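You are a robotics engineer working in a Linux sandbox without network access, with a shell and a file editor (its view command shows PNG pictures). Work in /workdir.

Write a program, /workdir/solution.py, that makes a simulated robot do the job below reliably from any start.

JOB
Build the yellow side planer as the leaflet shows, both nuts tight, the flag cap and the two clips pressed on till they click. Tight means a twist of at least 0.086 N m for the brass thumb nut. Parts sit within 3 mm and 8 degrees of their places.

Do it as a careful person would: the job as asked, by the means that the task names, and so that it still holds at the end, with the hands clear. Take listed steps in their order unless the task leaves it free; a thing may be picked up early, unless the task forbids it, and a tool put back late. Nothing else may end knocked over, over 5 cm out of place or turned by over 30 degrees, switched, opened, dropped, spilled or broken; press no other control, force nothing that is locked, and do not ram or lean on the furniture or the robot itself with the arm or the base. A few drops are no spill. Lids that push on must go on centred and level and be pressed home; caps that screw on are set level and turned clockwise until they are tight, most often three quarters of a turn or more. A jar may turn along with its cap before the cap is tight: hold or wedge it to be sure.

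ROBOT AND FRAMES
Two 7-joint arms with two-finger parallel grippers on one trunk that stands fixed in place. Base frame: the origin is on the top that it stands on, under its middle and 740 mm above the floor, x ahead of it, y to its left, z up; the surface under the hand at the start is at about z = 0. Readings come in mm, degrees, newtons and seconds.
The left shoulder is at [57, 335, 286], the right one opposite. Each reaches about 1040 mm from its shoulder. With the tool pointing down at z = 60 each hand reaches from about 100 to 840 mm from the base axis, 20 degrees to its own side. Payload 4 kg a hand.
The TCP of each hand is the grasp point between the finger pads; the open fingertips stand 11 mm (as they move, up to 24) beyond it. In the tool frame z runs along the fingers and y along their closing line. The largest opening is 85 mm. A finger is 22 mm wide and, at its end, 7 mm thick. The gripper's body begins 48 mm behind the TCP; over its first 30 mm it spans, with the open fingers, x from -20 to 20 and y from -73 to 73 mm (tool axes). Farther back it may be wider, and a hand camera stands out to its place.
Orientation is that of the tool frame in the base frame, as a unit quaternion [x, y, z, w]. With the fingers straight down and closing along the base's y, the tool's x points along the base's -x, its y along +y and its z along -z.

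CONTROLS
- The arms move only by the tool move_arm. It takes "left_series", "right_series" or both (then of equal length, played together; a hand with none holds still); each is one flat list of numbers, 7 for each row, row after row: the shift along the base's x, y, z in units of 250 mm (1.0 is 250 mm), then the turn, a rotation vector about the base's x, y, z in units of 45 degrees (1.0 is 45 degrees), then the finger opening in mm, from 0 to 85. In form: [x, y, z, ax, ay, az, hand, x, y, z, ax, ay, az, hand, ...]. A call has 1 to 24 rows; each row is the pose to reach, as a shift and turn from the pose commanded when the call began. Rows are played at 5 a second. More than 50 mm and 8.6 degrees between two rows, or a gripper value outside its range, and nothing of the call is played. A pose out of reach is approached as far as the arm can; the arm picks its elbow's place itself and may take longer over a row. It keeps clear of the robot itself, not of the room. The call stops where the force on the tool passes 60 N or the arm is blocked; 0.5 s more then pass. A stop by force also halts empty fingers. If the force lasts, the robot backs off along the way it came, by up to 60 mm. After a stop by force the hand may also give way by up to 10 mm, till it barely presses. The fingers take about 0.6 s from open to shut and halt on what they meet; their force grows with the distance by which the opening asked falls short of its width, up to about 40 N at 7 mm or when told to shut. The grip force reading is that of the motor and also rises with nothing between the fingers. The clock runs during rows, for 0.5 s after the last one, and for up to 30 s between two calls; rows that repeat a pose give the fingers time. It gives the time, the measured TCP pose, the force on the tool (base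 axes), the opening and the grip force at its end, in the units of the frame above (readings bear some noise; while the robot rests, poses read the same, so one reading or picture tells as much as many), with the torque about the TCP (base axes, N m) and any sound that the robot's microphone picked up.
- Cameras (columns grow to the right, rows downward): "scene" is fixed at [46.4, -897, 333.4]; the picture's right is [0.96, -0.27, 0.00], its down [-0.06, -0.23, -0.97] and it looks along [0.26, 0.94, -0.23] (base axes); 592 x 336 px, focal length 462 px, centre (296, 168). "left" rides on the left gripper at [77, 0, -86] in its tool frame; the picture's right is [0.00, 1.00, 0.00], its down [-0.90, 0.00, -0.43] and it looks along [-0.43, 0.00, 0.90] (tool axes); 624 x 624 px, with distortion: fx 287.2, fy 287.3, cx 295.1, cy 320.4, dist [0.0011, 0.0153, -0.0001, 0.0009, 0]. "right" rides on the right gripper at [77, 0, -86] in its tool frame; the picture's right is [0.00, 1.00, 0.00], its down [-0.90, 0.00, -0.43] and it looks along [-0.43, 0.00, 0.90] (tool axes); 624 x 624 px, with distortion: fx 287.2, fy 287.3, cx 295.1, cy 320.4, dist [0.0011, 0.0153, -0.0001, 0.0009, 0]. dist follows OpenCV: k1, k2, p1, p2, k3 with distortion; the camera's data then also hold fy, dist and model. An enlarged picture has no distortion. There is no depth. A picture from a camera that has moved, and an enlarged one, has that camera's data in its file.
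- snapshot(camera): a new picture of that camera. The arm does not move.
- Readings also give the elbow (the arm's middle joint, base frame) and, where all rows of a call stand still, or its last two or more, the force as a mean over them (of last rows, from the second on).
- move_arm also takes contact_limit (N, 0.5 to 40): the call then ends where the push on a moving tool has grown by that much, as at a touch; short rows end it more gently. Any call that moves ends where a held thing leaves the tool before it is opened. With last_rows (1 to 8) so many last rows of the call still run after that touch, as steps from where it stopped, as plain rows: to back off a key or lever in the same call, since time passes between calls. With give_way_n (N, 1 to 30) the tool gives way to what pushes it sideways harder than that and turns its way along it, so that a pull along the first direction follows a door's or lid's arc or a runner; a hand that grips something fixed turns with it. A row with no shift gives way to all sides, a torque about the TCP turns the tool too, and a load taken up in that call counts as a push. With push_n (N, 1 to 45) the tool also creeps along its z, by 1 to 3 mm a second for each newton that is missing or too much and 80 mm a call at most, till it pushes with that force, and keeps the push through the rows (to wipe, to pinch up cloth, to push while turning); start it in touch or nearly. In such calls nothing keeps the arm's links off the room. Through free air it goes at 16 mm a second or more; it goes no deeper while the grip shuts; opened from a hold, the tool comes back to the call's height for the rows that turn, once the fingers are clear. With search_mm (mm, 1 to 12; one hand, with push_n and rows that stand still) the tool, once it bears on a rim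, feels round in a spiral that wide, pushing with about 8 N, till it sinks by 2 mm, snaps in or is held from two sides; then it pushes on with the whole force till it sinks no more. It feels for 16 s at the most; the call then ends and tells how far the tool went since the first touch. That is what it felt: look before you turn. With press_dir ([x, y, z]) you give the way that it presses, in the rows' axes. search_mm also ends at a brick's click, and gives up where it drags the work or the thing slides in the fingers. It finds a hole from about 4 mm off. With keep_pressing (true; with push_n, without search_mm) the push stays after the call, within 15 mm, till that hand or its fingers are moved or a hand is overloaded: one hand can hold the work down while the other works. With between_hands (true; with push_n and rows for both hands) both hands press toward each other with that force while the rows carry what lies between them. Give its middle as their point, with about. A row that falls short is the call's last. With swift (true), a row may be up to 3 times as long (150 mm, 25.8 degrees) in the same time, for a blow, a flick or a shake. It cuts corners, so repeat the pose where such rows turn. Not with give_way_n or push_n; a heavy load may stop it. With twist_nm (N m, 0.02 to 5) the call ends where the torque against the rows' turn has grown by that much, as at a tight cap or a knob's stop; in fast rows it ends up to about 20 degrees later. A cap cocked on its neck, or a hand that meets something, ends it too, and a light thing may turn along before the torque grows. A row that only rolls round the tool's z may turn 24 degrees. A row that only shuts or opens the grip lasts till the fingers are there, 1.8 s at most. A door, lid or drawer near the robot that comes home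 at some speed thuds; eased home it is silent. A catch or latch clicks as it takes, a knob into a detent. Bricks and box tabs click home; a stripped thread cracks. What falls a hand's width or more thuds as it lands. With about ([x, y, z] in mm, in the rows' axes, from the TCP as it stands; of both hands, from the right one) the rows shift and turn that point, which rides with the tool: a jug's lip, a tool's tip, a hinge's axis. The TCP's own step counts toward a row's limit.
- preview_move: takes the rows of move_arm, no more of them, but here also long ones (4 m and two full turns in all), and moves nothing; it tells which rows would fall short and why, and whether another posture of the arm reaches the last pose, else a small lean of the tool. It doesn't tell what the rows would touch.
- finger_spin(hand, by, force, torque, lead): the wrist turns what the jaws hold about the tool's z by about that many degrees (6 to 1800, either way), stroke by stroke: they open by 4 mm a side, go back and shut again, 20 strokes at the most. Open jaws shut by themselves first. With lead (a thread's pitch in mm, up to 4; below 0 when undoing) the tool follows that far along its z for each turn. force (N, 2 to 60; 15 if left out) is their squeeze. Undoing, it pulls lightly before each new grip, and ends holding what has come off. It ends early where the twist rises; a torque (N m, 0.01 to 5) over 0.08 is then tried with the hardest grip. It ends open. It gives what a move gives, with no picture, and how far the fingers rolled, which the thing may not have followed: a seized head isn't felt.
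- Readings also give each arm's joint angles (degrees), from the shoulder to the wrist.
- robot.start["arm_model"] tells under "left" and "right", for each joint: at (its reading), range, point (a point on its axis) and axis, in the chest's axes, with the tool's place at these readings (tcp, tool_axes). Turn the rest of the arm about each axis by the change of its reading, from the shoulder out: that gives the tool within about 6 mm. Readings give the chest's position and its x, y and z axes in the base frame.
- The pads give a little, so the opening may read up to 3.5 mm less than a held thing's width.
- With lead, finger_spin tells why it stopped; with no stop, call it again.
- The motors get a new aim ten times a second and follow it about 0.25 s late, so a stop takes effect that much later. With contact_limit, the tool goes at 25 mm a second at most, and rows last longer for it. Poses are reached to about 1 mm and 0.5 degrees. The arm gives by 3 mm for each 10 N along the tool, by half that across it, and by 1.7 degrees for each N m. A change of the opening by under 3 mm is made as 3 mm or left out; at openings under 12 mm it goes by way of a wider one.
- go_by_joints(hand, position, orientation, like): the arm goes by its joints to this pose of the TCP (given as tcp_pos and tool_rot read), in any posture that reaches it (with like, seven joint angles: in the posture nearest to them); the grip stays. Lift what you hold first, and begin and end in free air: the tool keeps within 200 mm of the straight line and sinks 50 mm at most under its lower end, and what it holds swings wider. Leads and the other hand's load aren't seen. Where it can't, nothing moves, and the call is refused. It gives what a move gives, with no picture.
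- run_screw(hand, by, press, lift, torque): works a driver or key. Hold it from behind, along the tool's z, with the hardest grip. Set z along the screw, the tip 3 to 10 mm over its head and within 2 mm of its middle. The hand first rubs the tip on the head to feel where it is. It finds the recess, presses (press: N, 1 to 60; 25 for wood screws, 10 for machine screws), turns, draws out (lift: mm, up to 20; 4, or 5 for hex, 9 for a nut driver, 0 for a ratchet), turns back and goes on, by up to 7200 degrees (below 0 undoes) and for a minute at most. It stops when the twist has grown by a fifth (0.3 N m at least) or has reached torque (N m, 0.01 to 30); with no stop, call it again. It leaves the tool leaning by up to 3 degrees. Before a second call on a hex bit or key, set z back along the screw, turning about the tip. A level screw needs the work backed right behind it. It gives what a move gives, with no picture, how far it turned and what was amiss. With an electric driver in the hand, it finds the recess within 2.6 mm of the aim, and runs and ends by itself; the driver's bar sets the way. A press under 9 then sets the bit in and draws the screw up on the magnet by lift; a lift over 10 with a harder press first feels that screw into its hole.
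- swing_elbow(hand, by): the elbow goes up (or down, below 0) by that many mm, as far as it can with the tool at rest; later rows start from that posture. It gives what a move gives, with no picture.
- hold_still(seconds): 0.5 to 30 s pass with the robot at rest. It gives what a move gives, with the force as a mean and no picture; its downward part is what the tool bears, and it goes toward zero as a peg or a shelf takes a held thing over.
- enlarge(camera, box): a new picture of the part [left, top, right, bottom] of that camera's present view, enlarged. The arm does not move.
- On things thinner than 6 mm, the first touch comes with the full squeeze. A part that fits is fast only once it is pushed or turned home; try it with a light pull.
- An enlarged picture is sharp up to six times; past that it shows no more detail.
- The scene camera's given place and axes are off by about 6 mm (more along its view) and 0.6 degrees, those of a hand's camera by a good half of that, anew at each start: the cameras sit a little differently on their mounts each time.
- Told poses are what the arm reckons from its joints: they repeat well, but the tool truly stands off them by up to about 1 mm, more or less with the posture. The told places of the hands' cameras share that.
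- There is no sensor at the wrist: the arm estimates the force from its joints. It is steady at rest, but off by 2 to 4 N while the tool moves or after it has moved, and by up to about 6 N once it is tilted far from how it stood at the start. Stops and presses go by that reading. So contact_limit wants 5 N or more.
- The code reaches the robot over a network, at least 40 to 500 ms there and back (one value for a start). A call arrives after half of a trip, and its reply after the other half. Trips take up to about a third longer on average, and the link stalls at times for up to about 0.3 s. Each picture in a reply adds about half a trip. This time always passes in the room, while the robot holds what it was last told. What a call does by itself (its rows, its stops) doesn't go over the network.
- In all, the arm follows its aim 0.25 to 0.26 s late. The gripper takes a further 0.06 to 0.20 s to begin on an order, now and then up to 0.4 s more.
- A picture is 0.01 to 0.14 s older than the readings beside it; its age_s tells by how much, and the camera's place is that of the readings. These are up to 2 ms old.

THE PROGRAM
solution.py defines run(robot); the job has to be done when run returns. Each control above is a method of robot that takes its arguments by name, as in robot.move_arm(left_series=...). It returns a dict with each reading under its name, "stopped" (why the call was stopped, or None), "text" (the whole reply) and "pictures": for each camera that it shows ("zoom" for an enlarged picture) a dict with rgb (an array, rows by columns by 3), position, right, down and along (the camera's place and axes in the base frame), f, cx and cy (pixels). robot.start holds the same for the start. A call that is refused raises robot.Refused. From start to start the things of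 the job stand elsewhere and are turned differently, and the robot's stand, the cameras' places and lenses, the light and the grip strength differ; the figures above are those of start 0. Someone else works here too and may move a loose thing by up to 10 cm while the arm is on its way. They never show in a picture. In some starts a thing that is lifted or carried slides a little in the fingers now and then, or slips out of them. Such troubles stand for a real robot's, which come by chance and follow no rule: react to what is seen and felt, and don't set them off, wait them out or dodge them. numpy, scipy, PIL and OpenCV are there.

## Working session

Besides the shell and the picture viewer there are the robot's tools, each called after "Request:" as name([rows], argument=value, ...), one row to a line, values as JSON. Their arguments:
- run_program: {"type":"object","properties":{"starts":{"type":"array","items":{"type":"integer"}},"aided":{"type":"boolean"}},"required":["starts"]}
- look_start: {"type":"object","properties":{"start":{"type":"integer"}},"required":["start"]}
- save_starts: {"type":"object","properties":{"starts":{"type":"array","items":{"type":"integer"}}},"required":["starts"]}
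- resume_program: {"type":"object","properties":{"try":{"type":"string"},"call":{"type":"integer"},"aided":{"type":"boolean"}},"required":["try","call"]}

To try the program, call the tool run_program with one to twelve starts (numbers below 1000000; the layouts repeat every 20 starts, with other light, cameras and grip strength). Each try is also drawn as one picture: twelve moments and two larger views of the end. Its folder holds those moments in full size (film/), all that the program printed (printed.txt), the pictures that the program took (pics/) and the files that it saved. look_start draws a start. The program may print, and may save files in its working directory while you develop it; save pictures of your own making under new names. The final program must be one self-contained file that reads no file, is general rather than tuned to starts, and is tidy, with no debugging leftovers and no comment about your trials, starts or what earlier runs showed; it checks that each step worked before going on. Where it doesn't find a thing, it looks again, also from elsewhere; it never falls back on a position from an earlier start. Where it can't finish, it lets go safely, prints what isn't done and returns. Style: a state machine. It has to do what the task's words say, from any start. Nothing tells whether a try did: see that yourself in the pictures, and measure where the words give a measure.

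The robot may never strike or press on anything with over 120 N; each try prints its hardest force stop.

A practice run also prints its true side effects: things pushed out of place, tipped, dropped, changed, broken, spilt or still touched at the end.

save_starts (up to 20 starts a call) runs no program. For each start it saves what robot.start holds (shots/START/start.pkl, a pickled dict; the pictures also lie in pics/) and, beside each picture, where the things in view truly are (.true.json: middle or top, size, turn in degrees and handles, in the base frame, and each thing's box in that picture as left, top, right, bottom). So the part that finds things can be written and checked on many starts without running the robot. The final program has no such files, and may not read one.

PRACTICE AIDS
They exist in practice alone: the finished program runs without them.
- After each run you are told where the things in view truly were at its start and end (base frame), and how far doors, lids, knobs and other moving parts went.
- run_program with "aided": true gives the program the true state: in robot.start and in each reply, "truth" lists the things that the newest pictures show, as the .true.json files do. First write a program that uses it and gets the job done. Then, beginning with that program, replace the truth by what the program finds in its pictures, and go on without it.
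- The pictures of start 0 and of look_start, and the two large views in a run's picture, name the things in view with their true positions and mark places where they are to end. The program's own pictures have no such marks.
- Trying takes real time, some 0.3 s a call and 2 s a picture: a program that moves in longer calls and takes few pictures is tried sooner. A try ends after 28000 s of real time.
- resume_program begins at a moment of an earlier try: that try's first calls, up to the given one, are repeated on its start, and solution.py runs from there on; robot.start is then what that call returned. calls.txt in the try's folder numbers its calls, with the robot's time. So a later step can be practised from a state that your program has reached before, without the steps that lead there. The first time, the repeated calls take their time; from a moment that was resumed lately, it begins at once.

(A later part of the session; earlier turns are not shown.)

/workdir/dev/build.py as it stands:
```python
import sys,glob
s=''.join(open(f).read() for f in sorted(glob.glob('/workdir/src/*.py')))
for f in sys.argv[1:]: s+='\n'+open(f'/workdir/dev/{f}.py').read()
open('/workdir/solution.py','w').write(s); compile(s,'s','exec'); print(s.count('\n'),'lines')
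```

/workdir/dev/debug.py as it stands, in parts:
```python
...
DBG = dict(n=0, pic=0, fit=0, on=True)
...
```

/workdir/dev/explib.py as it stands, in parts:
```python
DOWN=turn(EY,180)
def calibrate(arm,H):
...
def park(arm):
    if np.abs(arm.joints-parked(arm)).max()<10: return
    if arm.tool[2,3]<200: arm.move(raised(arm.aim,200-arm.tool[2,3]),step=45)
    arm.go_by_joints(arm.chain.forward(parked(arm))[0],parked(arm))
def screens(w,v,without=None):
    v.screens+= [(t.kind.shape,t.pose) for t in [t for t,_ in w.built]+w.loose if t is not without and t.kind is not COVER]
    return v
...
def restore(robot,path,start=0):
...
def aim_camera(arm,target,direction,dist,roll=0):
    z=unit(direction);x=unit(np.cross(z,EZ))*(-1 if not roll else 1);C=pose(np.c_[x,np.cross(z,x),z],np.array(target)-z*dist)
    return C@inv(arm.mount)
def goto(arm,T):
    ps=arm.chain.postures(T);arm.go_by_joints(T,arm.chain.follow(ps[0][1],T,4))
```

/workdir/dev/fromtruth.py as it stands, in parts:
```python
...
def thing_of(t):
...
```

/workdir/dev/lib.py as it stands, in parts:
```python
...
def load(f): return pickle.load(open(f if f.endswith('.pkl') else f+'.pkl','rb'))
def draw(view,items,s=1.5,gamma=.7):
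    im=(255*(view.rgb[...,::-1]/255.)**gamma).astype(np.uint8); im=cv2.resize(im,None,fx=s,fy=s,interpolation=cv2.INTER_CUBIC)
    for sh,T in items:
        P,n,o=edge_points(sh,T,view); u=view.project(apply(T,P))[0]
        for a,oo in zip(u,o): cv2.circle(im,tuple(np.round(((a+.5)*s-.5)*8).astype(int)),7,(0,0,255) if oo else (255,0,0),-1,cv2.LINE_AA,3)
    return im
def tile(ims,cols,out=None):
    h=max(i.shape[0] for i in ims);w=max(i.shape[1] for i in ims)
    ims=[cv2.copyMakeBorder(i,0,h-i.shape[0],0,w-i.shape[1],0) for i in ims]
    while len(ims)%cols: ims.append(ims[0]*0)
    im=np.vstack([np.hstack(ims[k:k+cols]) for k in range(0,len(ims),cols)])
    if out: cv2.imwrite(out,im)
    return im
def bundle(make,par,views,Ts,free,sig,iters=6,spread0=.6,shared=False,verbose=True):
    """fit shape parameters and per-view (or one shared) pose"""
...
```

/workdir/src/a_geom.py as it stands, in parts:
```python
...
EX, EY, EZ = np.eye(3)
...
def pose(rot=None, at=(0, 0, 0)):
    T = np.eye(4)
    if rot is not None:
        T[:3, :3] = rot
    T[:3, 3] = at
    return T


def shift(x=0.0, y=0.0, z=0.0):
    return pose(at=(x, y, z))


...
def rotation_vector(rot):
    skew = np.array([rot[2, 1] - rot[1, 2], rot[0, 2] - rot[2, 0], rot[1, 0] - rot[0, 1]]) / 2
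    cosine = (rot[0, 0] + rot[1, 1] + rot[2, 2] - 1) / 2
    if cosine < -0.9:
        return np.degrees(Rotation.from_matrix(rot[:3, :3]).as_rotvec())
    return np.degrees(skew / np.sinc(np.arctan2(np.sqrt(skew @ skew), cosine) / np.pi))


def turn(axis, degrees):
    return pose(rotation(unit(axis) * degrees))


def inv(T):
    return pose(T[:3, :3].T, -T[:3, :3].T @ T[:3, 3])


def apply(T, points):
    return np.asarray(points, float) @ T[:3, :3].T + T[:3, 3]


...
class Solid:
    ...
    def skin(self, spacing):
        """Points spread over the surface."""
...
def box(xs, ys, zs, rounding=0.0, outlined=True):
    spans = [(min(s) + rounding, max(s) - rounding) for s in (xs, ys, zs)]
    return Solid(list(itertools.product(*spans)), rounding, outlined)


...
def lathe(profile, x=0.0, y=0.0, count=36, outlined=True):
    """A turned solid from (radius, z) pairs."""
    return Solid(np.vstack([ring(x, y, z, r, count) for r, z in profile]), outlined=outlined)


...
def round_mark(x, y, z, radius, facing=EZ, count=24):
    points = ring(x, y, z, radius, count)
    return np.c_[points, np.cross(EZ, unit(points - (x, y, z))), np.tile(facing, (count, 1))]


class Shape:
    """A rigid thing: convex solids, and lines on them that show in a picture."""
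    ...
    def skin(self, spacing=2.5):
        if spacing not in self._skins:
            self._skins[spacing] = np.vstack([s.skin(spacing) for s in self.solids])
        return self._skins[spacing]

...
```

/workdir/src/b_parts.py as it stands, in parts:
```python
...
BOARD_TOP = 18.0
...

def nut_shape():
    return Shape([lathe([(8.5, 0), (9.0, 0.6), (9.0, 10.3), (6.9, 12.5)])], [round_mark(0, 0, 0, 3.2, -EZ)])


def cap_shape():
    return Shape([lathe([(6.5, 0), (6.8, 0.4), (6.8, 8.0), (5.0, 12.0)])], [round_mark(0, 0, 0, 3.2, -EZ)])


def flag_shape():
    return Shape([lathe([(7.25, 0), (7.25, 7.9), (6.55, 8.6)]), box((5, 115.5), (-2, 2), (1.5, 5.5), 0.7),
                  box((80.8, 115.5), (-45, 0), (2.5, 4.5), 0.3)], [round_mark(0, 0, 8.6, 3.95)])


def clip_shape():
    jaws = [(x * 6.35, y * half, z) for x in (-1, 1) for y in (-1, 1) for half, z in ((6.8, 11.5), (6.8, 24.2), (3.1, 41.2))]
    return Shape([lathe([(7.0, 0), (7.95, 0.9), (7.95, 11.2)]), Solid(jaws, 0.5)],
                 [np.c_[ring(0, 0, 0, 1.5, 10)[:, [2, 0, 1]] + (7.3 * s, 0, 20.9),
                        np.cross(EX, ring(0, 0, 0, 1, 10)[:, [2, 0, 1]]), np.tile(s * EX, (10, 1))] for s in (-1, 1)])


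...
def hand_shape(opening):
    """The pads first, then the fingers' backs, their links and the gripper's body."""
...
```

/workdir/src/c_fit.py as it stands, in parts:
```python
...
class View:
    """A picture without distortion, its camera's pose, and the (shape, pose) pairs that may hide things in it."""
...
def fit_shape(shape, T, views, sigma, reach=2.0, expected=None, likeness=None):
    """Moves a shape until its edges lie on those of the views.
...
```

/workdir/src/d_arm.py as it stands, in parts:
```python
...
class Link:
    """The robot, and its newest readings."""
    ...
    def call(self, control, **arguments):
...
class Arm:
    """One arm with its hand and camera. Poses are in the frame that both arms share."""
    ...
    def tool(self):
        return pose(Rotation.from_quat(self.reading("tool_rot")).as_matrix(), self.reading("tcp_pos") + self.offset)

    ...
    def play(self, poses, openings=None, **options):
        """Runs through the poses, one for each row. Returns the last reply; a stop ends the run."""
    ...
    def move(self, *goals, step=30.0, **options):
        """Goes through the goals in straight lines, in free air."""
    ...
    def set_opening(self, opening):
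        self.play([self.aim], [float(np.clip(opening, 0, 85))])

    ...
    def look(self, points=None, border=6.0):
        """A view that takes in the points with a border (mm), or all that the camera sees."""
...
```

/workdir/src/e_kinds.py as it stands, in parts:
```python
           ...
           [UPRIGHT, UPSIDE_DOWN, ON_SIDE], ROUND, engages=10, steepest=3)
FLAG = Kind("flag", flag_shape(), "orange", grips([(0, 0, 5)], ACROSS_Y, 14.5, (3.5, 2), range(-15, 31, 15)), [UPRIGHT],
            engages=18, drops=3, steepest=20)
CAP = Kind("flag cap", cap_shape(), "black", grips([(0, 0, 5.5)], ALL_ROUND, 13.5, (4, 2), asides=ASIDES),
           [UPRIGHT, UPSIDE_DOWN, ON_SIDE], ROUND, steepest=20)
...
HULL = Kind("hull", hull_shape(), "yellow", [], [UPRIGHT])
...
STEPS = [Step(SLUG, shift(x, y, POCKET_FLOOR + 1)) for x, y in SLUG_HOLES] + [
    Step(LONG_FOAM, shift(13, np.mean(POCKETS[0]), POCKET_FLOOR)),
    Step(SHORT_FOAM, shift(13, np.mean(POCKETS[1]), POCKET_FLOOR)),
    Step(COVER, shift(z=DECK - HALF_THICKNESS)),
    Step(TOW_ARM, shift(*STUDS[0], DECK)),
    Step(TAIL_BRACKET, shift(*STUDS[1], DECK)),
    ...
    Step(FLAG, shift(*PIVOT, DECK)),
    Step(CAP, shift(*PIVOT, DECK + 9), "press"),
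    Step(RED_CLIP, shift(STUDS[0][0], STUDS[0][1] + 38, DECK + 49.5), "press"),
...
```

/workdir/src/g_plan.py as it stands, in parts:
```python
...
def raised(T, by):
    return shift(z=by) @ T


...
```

View /tmp/m.png

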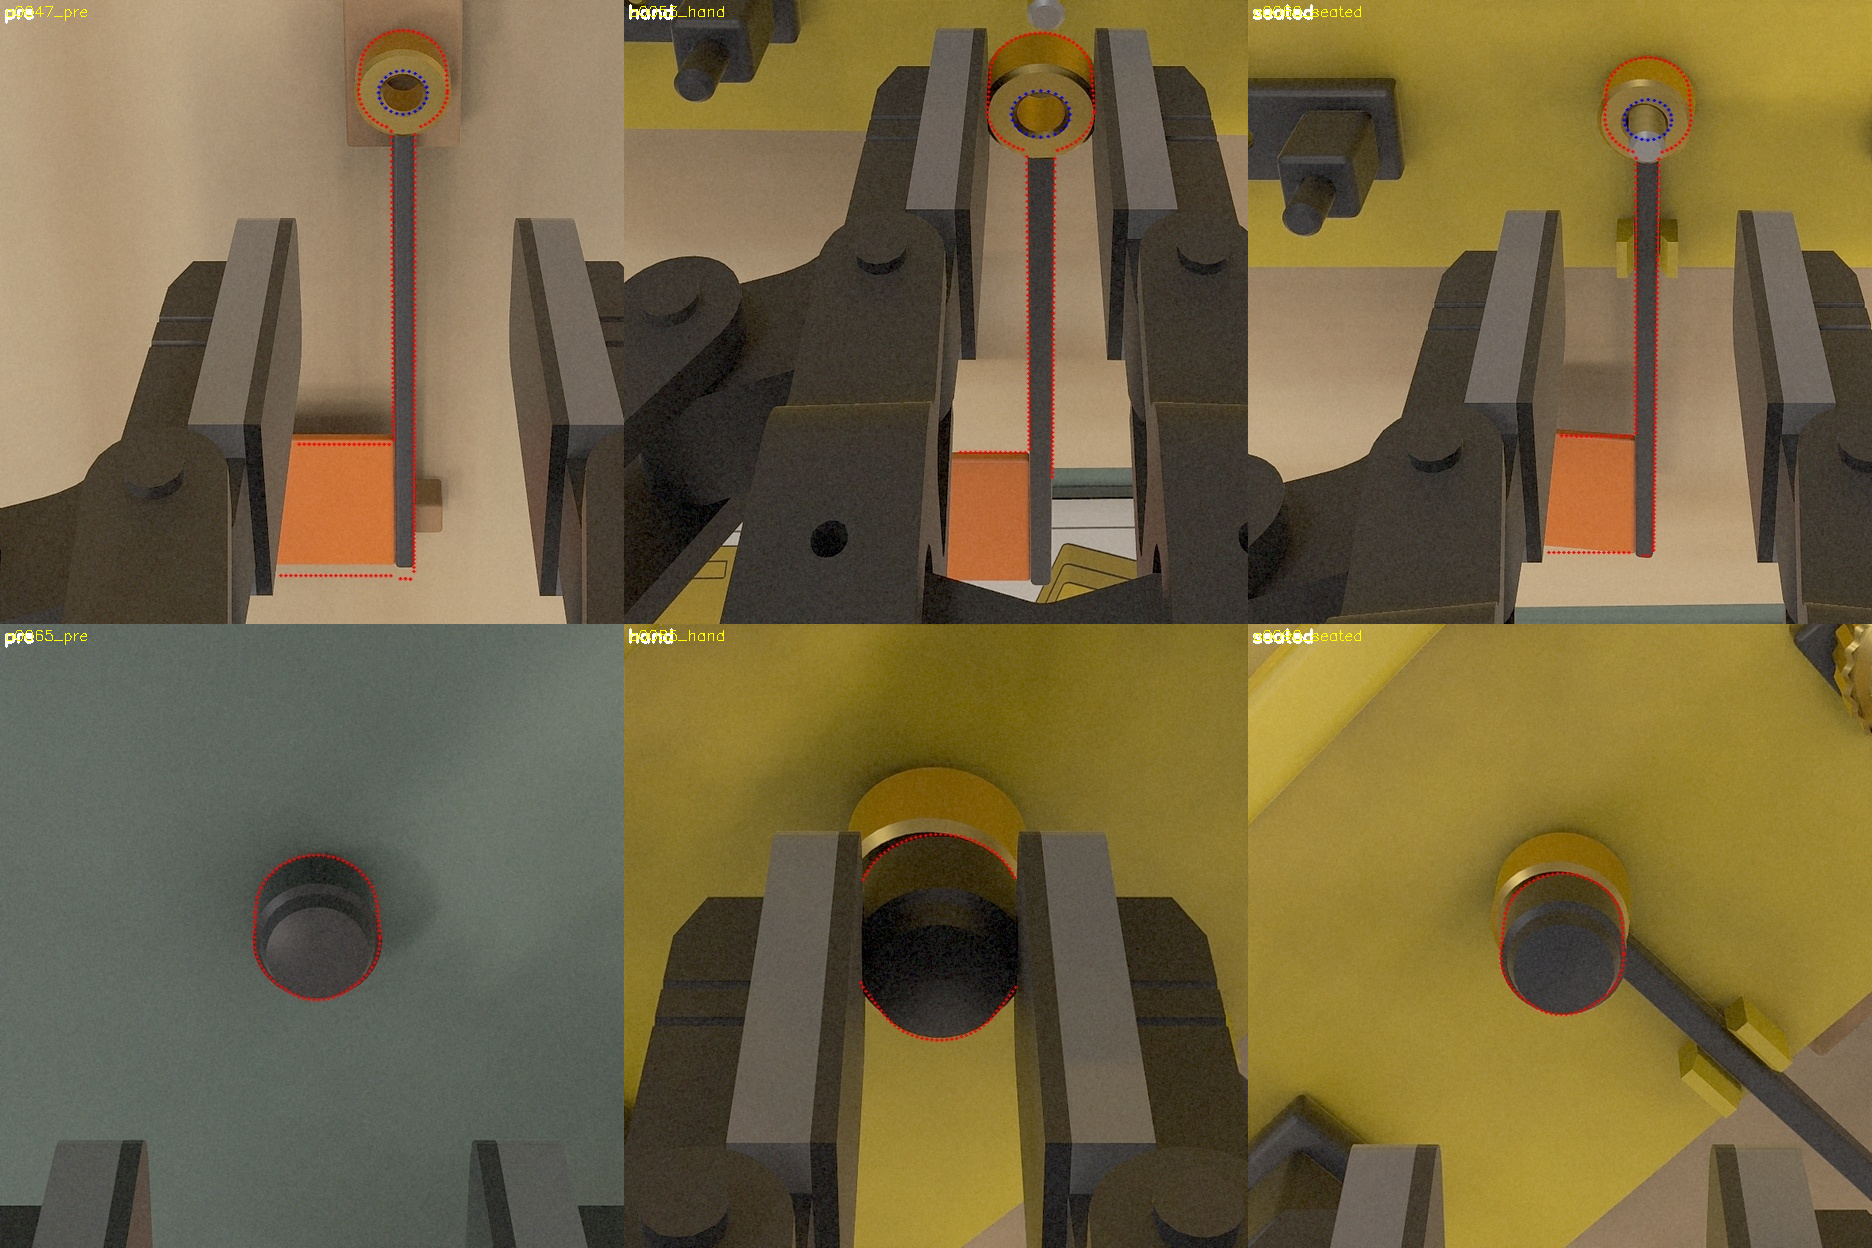

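```bash
cd /workdir && sed -n 340,344p runs/010_start0/calls.txt; cat > dev/exp5.py <<'EOF'
def show(arm,near):
    r=arm.link.call('snapshot',camera=arm.name);tr=r.get('truth');tr=tr['things'] if isinstance(tr,dict) else tr
    print('   TRUTH',[(t['name'],t['centre'],t.get('size'),t['yaw'],t['tilt'],t['foot_top_z']) for t in tr if near in t['name']])
def run(robot):
    w,(L,R),P=restore(robot,'/workdir/runs/010_start0/s_flag.pk');arm=R
    T=arm.tool
    for d in range(3,30,3):
        r=arm.play([raised(T,-d+1.5),raised(T,-d),raised(T,-d)])
        if 'heard' in r['text']: print({k:v for k,v in r.items() if not k.startswith(('left','right','text','truth','chest'))});break
        if r['stopped']: break
    show(arm,'flag')
    arm.move(raised(arm.tool,-1),step=5);arm.set_opening(24);arm.move(raised(arm.aim,50));show(arm,'flag')
    c=apply(w.hull.pose,(8,-20,36))
    for d in ((-.7,.7,-.4),(-.2,1,-.15)):
        goto(arm,aim_camera(arm,c,d,260) if d[2]<-.3 else raised(aim_camera(arm,c,(.3,1,-.55),260),0))
        arm.look(np.array([c,c+(0,0,5)]),12)
        arm.look(apply(w.hull.pose@STEPS[11].seat,FLAG.shape.skin()),5)
        arm.move(raised(arm.aim,80))
EOF
python3 dev/build.py debug fromtruth explib exp5
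```

```text
340 844.4 s enlarge
341 845.8 s move_arm
342 847.8 s move_arm
343 848.0 s enlarge
344 848.5 s snapshot
1340 lines
```

Request:
resume_program(try="010_start0", call=342, aided=true)

```text
start 0: the program crashed; ended at 867 s after 13 calls; force stops 0; side effects: none; picture: runs/011_start0/film.png
truly, at the start (base frame, mm): ballast slug middle [190.0, 150.0, 9.0], turned -174.0 degrees; ballast slug middle [196.0, 221.0, 9.0], turned 10.0 degrees; ballast slug middle [282.0, 214.0, 27.0], turned 62.0 degrees; short foam float middle [335.0, 300.0, 27.0], turned -90.0 degrees; long foam float middle [335.0, 180.0, 27.0], turned -90.0 degrees; planer cover middle [448.0, 211.0, 33.0], turned 89.0 degrees; tow arm middle [472.0, -8.0, 48.0], turned -37.0 degrees; tail bracket middle [494.0, -303.0, 34.0], turned 35.0 degrees; strike flag middle [377.0, -294.0, 31.0], turned -180.0 degrees; red release clip middle [214.0, -39.0, 25.0], turned 115.0 degrees; blue release clip middle [284.0, -398.0, 25.0], turned 159.0 degrees; brass thumb nut middle [413.0, -118.0, 25.0], turned -86.0 degrees; brass thumb nut middle [212.0, -125.0, 25.0], turned 117.0 degrees; flag cap middle [152.0, -14.0, 6.0], turned 167.0 degrees; planer hull middle [330.0, -40.0, 39.0], turned -90.0 degrees; planer leaflet middle [638.0, -43.0, 133.0], turned -90.0 degrees
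truly, at the end (base frame, mm): ballast slug middle [163.0, 206.0, 9.0], turned -47.0 degrees; planer cover middle [330.0, -39.0, 47.0], turned -91.0 degrees; tow arm middle [345.0, 9.0, 74.0], turned -94.0 degrees; tail bracket middle [341.0, -130.0, 60.0], turned -91.0 degrees; strike flag middle [391.0, -79.0, 48.0], turned -92.0 degrees; red release clip middle [214.0, -39.0, 25.0], turned 115.0 degrees; blue release clip middle [284.0, -398.0, 25.0], turned 159.0 degrees; brass thumb nut middle [344.0, -9.0, 57.0], turned 60.0 degrees; brass thumb nut middle [341.0, -147.0, 57.0], turned 72.0 degrees; flag cap middle [338.0, -59.0, 60.0], turned 167.0 degrees; planer hull middle [330.0, -39.0, 39.0], turned -91.0 degrees; planer project board middle [360.0, -40.0, 14.0], turned -90.0 degrees; planer leaflet middle [638.0, -43.0, 133.0], turned -90.0 degrees
  #1 t849 move_a3 r  p[337.9 -58.2  84.8] F[-1.1  1.1  6.6] M[-0.47, 0.05, 0.02] w13.6 g39.5  
  #2 t850 move_a3 r  p[337.9 -58.1  84.7] F[-1.9  1.2 12.8] M[-0.48, 0.08, 0.02] w13.6 g39.7  
  #3 t852 move_a3 r  p[337.9 -58.1  84.6] F[-3.3 -0.1 19.6] M[-0.52, 0.1, 0.02] w13.6 g39.9  
  #4 t853 move_a3 r  p[337.8 -58.1  83.9] F[-4.  -1.4 25.4] M[-0.43, 0.12, -0.01] w13.6 g40.1  heard: snap
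{'stopped': None, 'time': 853.2, 'heard': 'snap', 'pictures': {}}
   TRUTH [('strike flag', [391.0, -79.0, 48.0], [53.0, 123.0, 9.0], -92.0, 2, [43.0, 54.0]), ('flag cap', [338.0, -59.0, 60.0], [14.0, 13.0, 12.0], 167.0, 0, [54.0, 66.0])]
  #6 t855 move_a3 r  p[337.8 -58.1  83.7] F[0.2 1.7 2.5] M[-0.36, 0.16, -0.05] w13.6 g40.0  
  #7 t856 move_a1 r  p[337.4 -58.1  82.5] F[0.7 1.4 0.2] M[-0.23, 0.15, 0.05] w24.5 g0.1  
  #8 t857 move_a2 r  p[337.3 -58.7 133.1] F[ 0.6  0.8 -1.9] M[-0.19, 0.14, -0.07] w24.5 g0.2  
   TRUTH [('strike flag', [391.0, -79.0, 48.0], [53.0, 123.0, 9.0], -92.0, 2, [43.0, 54.0]), ('flag cap', [338.0, -59.0, 60.0], [14.0, 13.0, 12.0], 167.0, 0, [54.0, 66.0])]
  #10 t865 go_by_ r  p[ 419.8 -143.   141.8] F[-1.3  0.3 -3.9] M[0.23, 0.34, 0.09] w24.5 g0.0 dq[ 0.3 -0.2  0.5 -0.1 -0.1  0.3  0.1] 
  #13 t867 move_a3 r  p[ 420.3 -143.   221.4] F[-2.5 -0.2 -2.2] M[0.32, -0.05, -0.28] w24.5 g0.0  
Traceback (most recent call last):
  File "solution.py", line 1337, in run
    goto(arm,aim_camera(arm,c,d,260) if d[2]<-.3 else raised(aim_camera(arm,c,(.3,1,-.55),260),0))
    ~~~~^^^^^^^^^^^^^^^^^^^^^^^^^^^^^^^^^^^^^^^^^^^^^^^^^^^^^^^^^^^^^^^^^^^^^^^^^^^^^^^^^^^^^^^^^^
  File "solution.py", line 1321, in goto
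    ps=arm.chain.postures(T);arm.go_by_joints(T,arm.chain.follow(ps[0][1],T,4))
                                                                 ~~^^^
IndexError: list index out of range
```

```bash
cd /workdir && cat >> dev/lib.py <<'EOF'
def loadv(run,n,inhand=False):
    d=glob.glob(f'/workdir/runs/{run:03d}*')[0];p=pickle.load(open(f'{d}/v{n:04d}.pk','rb'));p['rgb']=cv2.imread(f'{d}/v{n:04d}.png')[...,::-1].copy()
    v=View(p,p['camera'],[(hand_shape(round(p['width'],1)),p['tool'])],p['tool']);v.info=p
    return v
EOF
cat > dev/m_flag.py <<'EOF'
from lib import *
def mk(p):
    return Shape([lathe([(p['r'],0),(p['r'],p['h']-p['c']),(p['r']-p['c'],p['h'])]), box((5,p['L']),(-p['w'],p['w']),(p['z']-p['w'],p['z']+p['w']),0.7),
       box((p['x0'],p['x1']),(-p['y'],0),(p['zc']-1,p['zc']+1),0.3)],[round_mark(0,0,p['h'],p['b']),round_mark(0,0,p['h'],p['r']-p['c'])])
par=dict(r=8,h=9,c=.8,L=115,w=2,z=3,x0=80,x1=115,y=45,zc=3,b=4)
vs=[loadv(10,47),loadv(10,53),loadv(10,60),loadv(11,12),loadv(11,11)]
H=pickle.load(open('runs/010_start0/s_flag.pk','rb'))['hull']
T0=shift(396,-238.3,26.5)@turn(EZ,-90)
Ts=[T0,vs[1].tool@inv(shift(0,0,27)@turn(EY,180)),H@STEPS[11].seat@turn(EZ,-1.5)@turn(EX,4),H@STEPS[11].seat@turn(EZ,-1.5),H@STEPS[11].seat@turn(EZ,-1.5)]
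for v in vs[3:]: v.screens.append((CAP.shape,H@shift(8,-20,35.8)))
Ts=[fit_shape(mk(par),T,[v],[2,2,2,3,3,3],2).pose for T,v in zip(Ts,vs)]
par,Ts=bundle(mk,par,vs,Ts,['c','w','z','x0','x1','zc','b','h'],[1,1,1,2,2,2],10,1.)
for T in Ts: print(T[:3,3],rotation_vector(T[:3,:3]))
ims=[draw(v,[(mk(par),T)],1) for v,T in zip(vs,Ts)]
def mc(p): return Shape([lathe([(p['r']-.3,0),(p['r'],.3),(p['r'],p['a']),(p['r2'],p['b']),(p['r3'],11.5),(1.5,12)])],[round_mark(0,0,p['b'],p['r2'])])
vs=[loadv(10,65),loadv(10,90),loadv(11,11),loadv(10,70)];Ts=[shift(151.5,-13.1,0),shift(338,-58.5,55),shift(338,-58.5,54),vs[3].tool@inv(shift(0,0,29.3)@turn(EY,180))]
pc=dict(r=7,a=8,r2=5.7,b=10.3,r3=3.5)
Ts=[fit_shape(mc(pc),T,[v],[2,2,.5,.5,.5,.01],1).pose for T,v in zip(Ts,vs)]
pc,Ts=bundle(mc,pc,vs,Ts,['r','a','r2','b'],[1,1,.5,.5,.5,.01],8,.5)
for T in Ts: print(T[:3,3])
ims+=[draw(v,[(mc(pc),T)],1) for v,T in zip(vs,Ts)]
tile(ims,3,'/tmp/m.png')
EOF
PYTHONPATH=dev python3 dev/m_flag.py
```

```text
Traceback (most recent call last):
  File "/workdir/dev/m_flag.py", line 1, in <module>
    from lib import *
  File "/workdir/dev/lib.py", line 4, in <module>
    exec(compile(open(_f).read(),_f,'exec'))
    ~~~~^^^^^^^^^^^^^^^^^^^^^^^^^^^^^^^^^^^^
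  File "/workdir/src/a_geom.py", line 8, in <module>
    import cv2
ModuleNotFoundError: No module named 'cv2'
```

View /tmp/m.png

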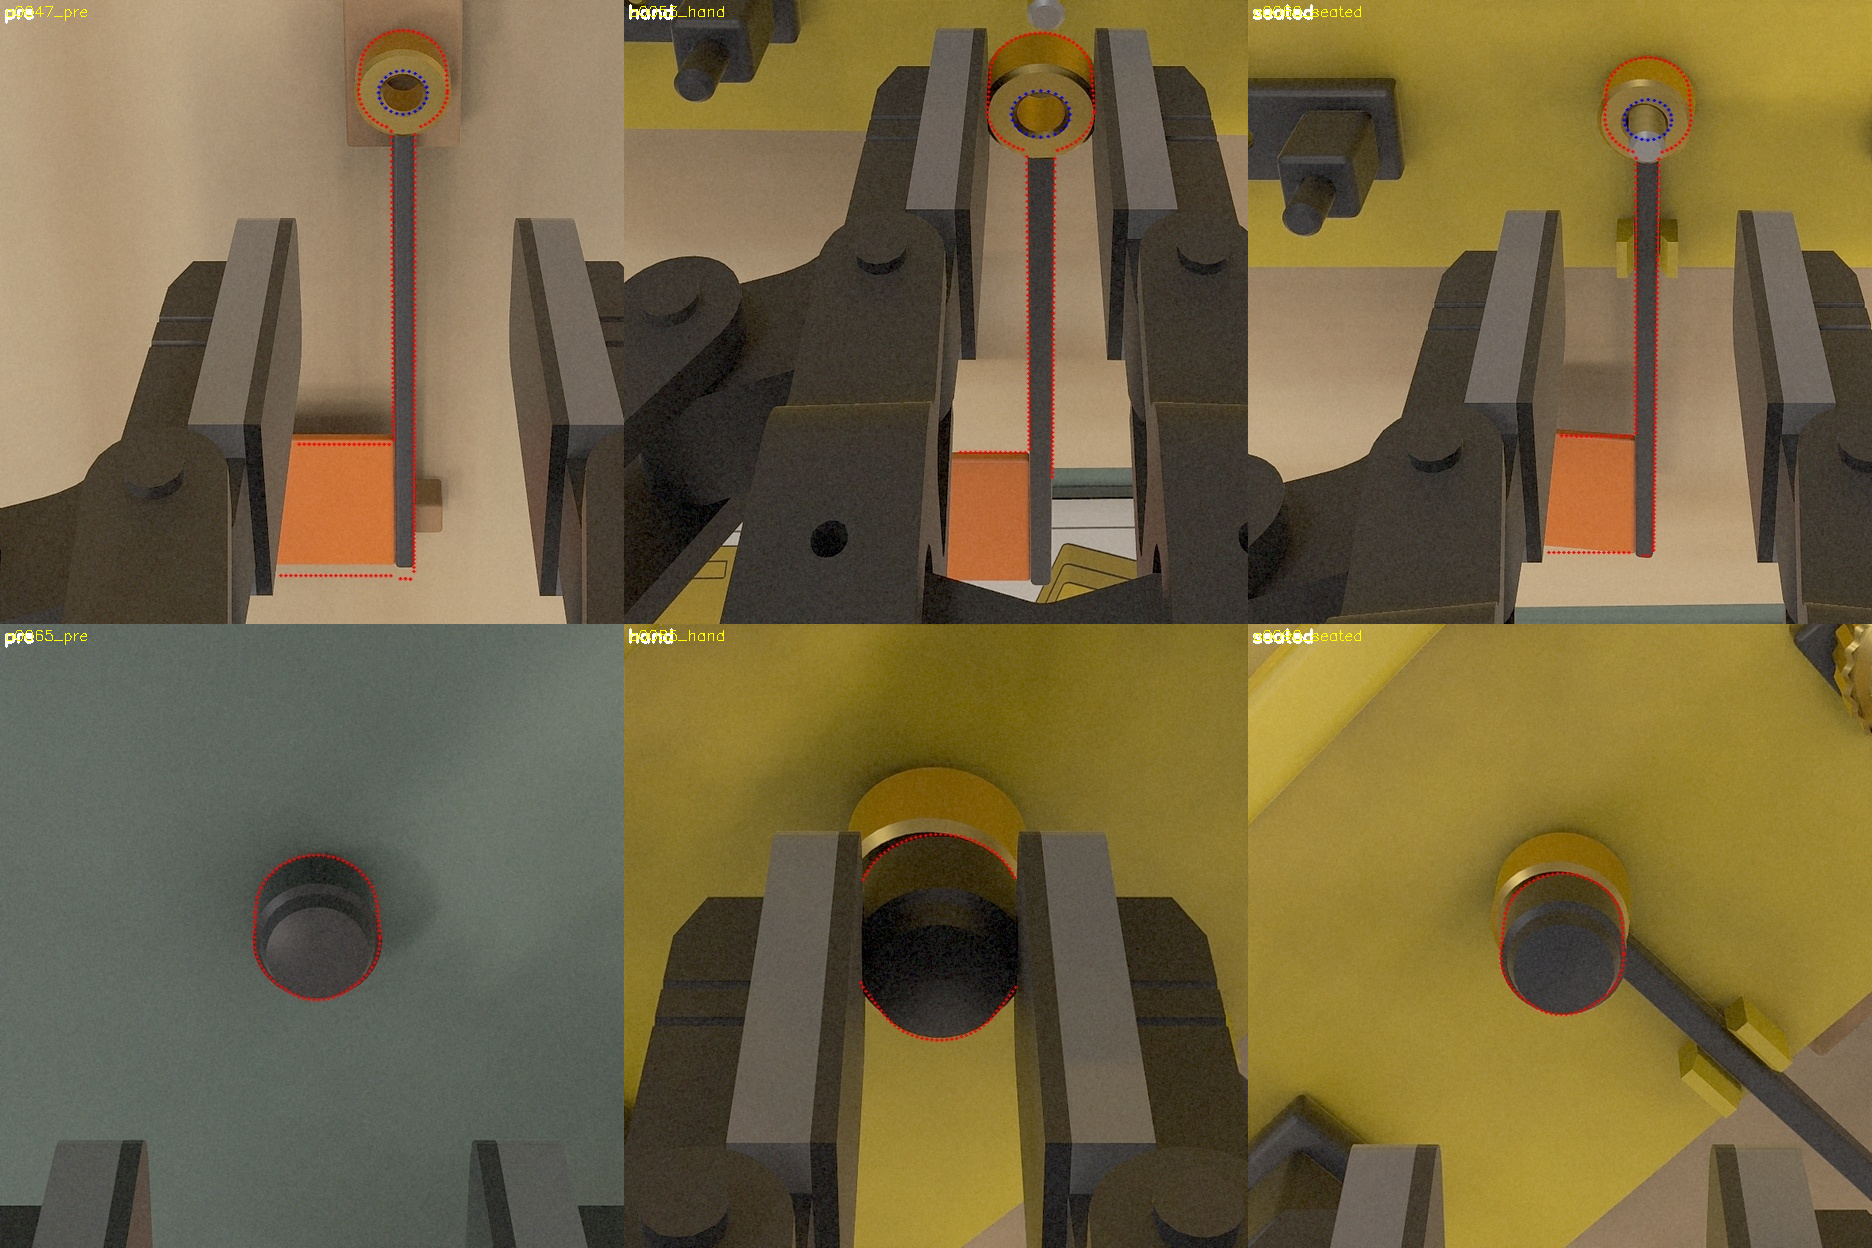

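```bash
cd /workdir; python3 dev/m_flag.py && python3 -c "
import cv2;i=cv2.imread('/tmp/m.png');cv2.imwrite('/tmp/m.png',cv2.resize(i,None,fx=.8,fy=.8,interpolation=cv2.INTER_AREA))"
```

```text
{'c': 0.74, 'w': 1.91, 'z': 2.58, 'x0': 79.98, 'x1': 114.91, 'zc': 2.4, 'b': 4.0, 'h': 8.36} rms 0.04963483588556836
[ 395.77 -239.77   25.05] [  0.41   0.47 -89.97]
[339.39 -59.33  76.35] [ 0.01  0.54 -1.01]
[338.9  -58.59  43.72] [ 4.88  0.99 -1.8 ]
[338.24 -59.2   42.67] [ 1.91  0.33 -1.42]
[338.25 -59.48  42.88] [-1.59  0.62 -1.16]
{'r': 6.97, 'a': 7.89, 'r2': 5.5, 'b': 10.7} rms 0.04527997011668252
[151.8  -13.28  -0.29]
[338.56 -59.22  55.14]
[339.36 -60.45  53.42]
[339.32 -61.48  77.37]
```

View /tmp/m.png

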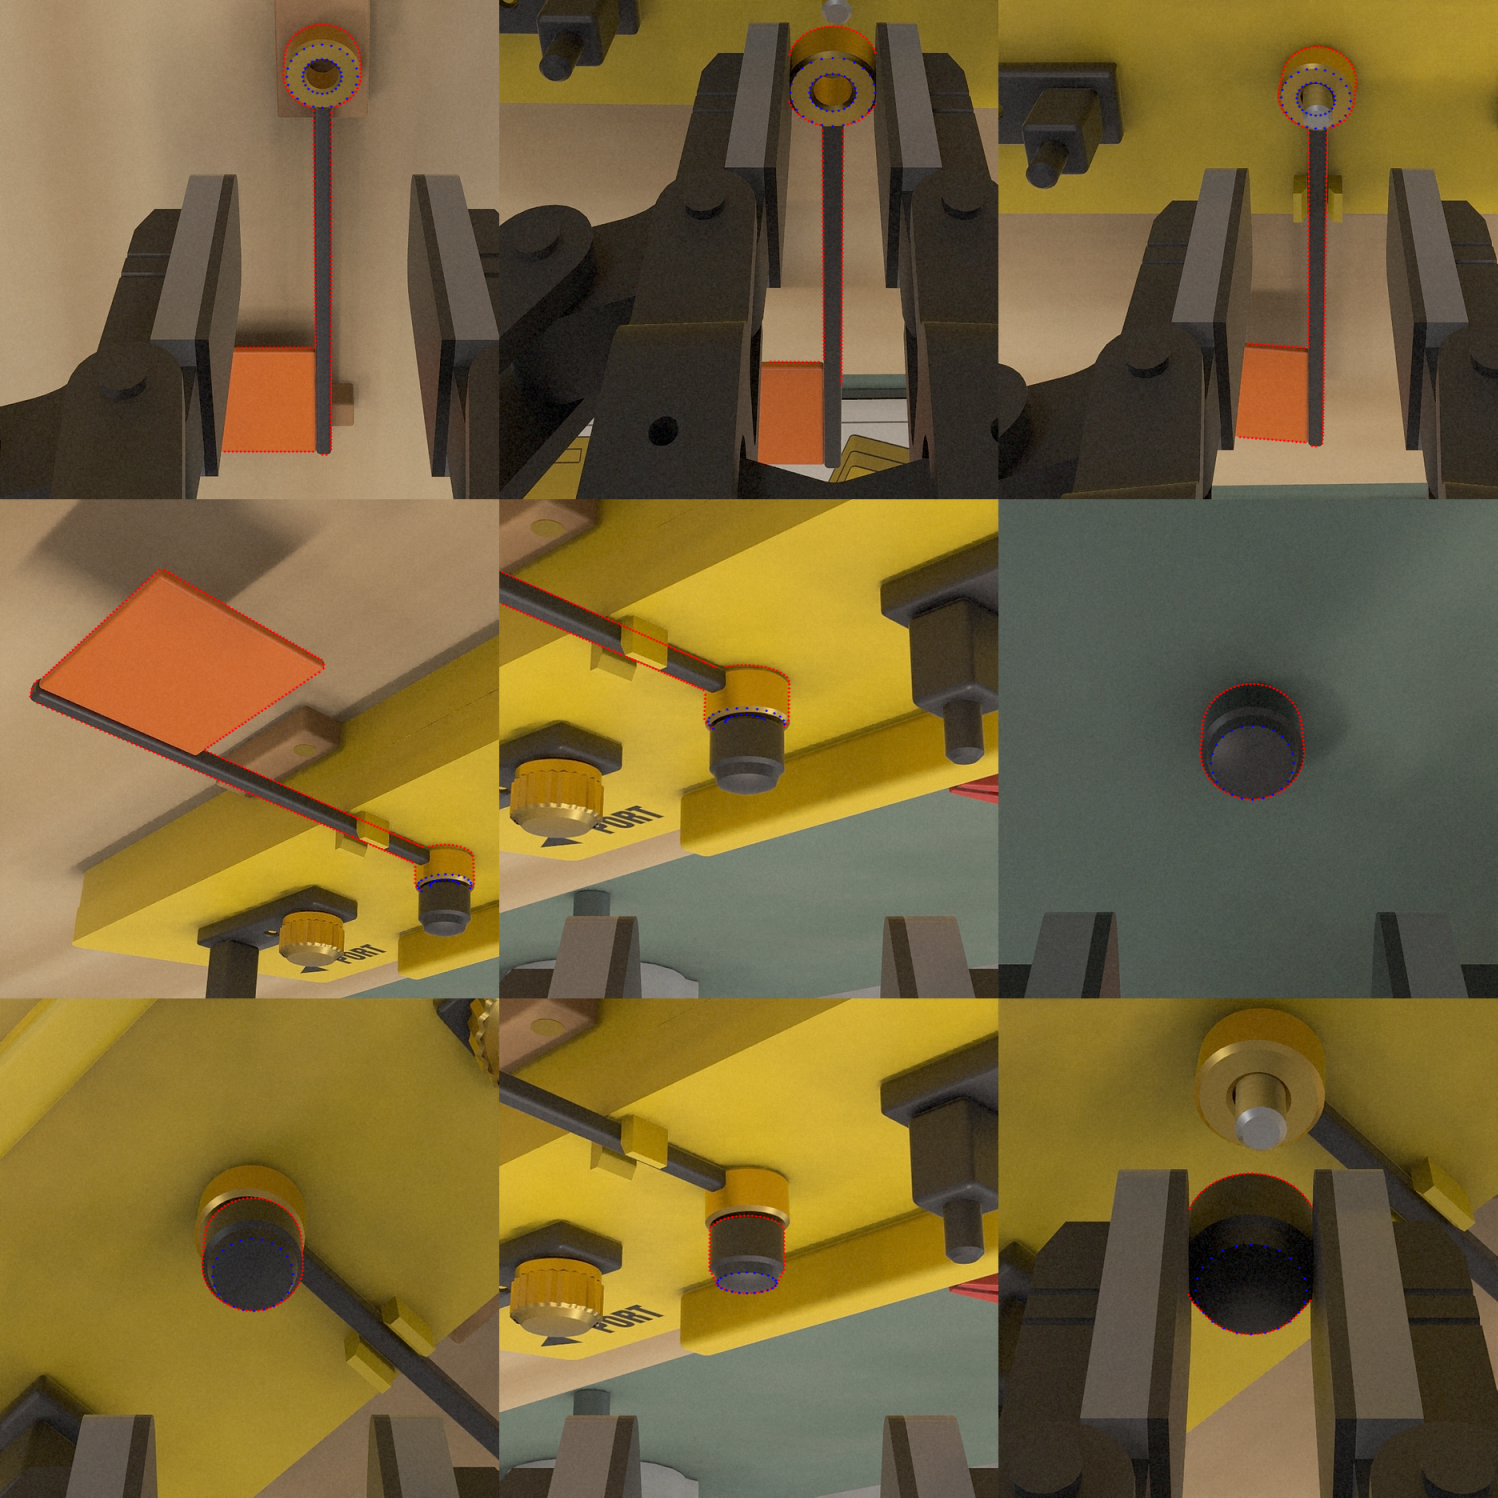

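```bash
cd /workdir && python3 - <<'EOF'
s=open('src/b_parts.py').read()
a=s.index('def nut_shape');b=s.index('def clip_shape')
s=s[:a]+'''def nut_shape():
    return Shape([lathe([(8.5, 0), (9.0, 0.6), (9.0, 10.3), (6.9, 12.5)])], [round_mark(0, 0, 0, 3.2, -EZ)])


def cap_shape():
    return Shape([lathe([(6.7, 0), (7.0, 0.3), (7.0, 7.9), (5.5, 10.7), (3.5, 11.5), (1.5, 12.0)])],
                 [round_mark(0, 0, 10.7, 5.5), round_mark(0, 0, 0, 3.2, -EZ)])


def flag_shape():
    return Shape([lathe([(8, 0), (8, 7.6), (7.25, 8.4)]), box((5, 115), (-1.95, 1.95), (0.6, 4.5), 0.7),
                  box((80, 115), (-45, 0), (1.4, 3.4), 0.3)], [round_mark(0, 0, 8.4, 4), round_mark(0, 0, 0, 4, -EZ)])


'''+s[b:]
open('src/b_parts.py','w').write(s)
s=open('src/e_kinds.py').read()
s=s.replace("ACROSS_Y, 14.5, (3.5, 2)","ACROSS_Y, 16, (3.5, 2)").replace("DECK + 9), \"press\")","DECK + 9.3), \"press\")")
open('src/e_kinds.py','w').write(s)
EOF
cat > dev/exp6.py <<'EOF'
import json
def win(arm,box):
    picture = arm.link.call("enlarge", camera=arm.name, box=box)["pictures"]["zoom"]
    u, _, vt = np.linalg.svd(np.c_[picture["right"], picture["down"], picture["along"]])
    tool = pose(u @ vt @ arm.NOMINAL_MOUNT[:3, :3].T, arm.tool[:3, 3]);n=DBG['n']
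    cv2.imwrite(f'v{n:04d}.png', picture['rgb'][..., ::-1])
    pickle.dump(dict(f=picture['f'], cx=picture['cx'], cy=picture['cy'], camera=tool@arm.mount, tool=tool, width=arm.width, arm=arm.name, joints=arm.joints,box=box), open(f'v{n:04d}.pk', 'wb'))
    return n
def run(robot):
    link=Link(robot);L,R=arms=[Arm(link,h) for h in('left','right')];idx={};TR={}
    def note():
        for a in arms:
            tr=link.call('snapshot',camera=a.name)['truth'];tr=tr['things'] if isinstance(tr,dict) else tr
            for t in tr: TR[t['name'],tuple(t.get('centre',()))]=t
    outs={L:shift(267,150,394)@DOWN,R:shift(267,-300,394)@DOWN}
    park(L);goto(R,outs[R]);goto(L,outs[L]);note()
    for a in arms: idx['raw',a.name]=a.look().tag
    H=thing_of([t for t in TR.values() if t['name']=='planer hull'][0]).pose
    park(L);Hr=calibrate(R,H);idx['cal','right']=DBG['n'];park(R);Hl=calibrate(L,H);idx['cal','left']=DBG['n']
    W=Hr.copy();W[2,3]=BOARD_TOP
    for a,h in zip(arms,(Hl,Hr)): a.offset=W[:3,3]-h[:3,3];a.aim=shift(*a.offset)@a.aim
    goto(L,outs[L]);goto(R,outs[R]);TR.clear();note()
    for a in arms:
        idx['full',a.name]=a.look().tag
        idx['tiles',a.name]=[win(a,b) for b in([0,0,330,400],[294,0,624,400])]
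    for k,t in enumerate(TR.values()):
        th=thing_of(t) if 'yaw' in t else None
        if th and th.kind is not HULL:
            a=L if t['centre'][1]>-75 else R
            idx['zoom',k]=a.look(apply(th.pose,th.kind.shape.skin()),15).tag
    pickle.dump(dict(idx=idx,truth=list(TR.values()),hull=W,mounts=[a.mount for a in arms],offsets=[a.offset for a in arms]),open('survey.pk','wb'))
    print('things',len(TR))
EOF
python3 dev/build.py debug fromtruth explib exp6
```

```text
1355 lines
```

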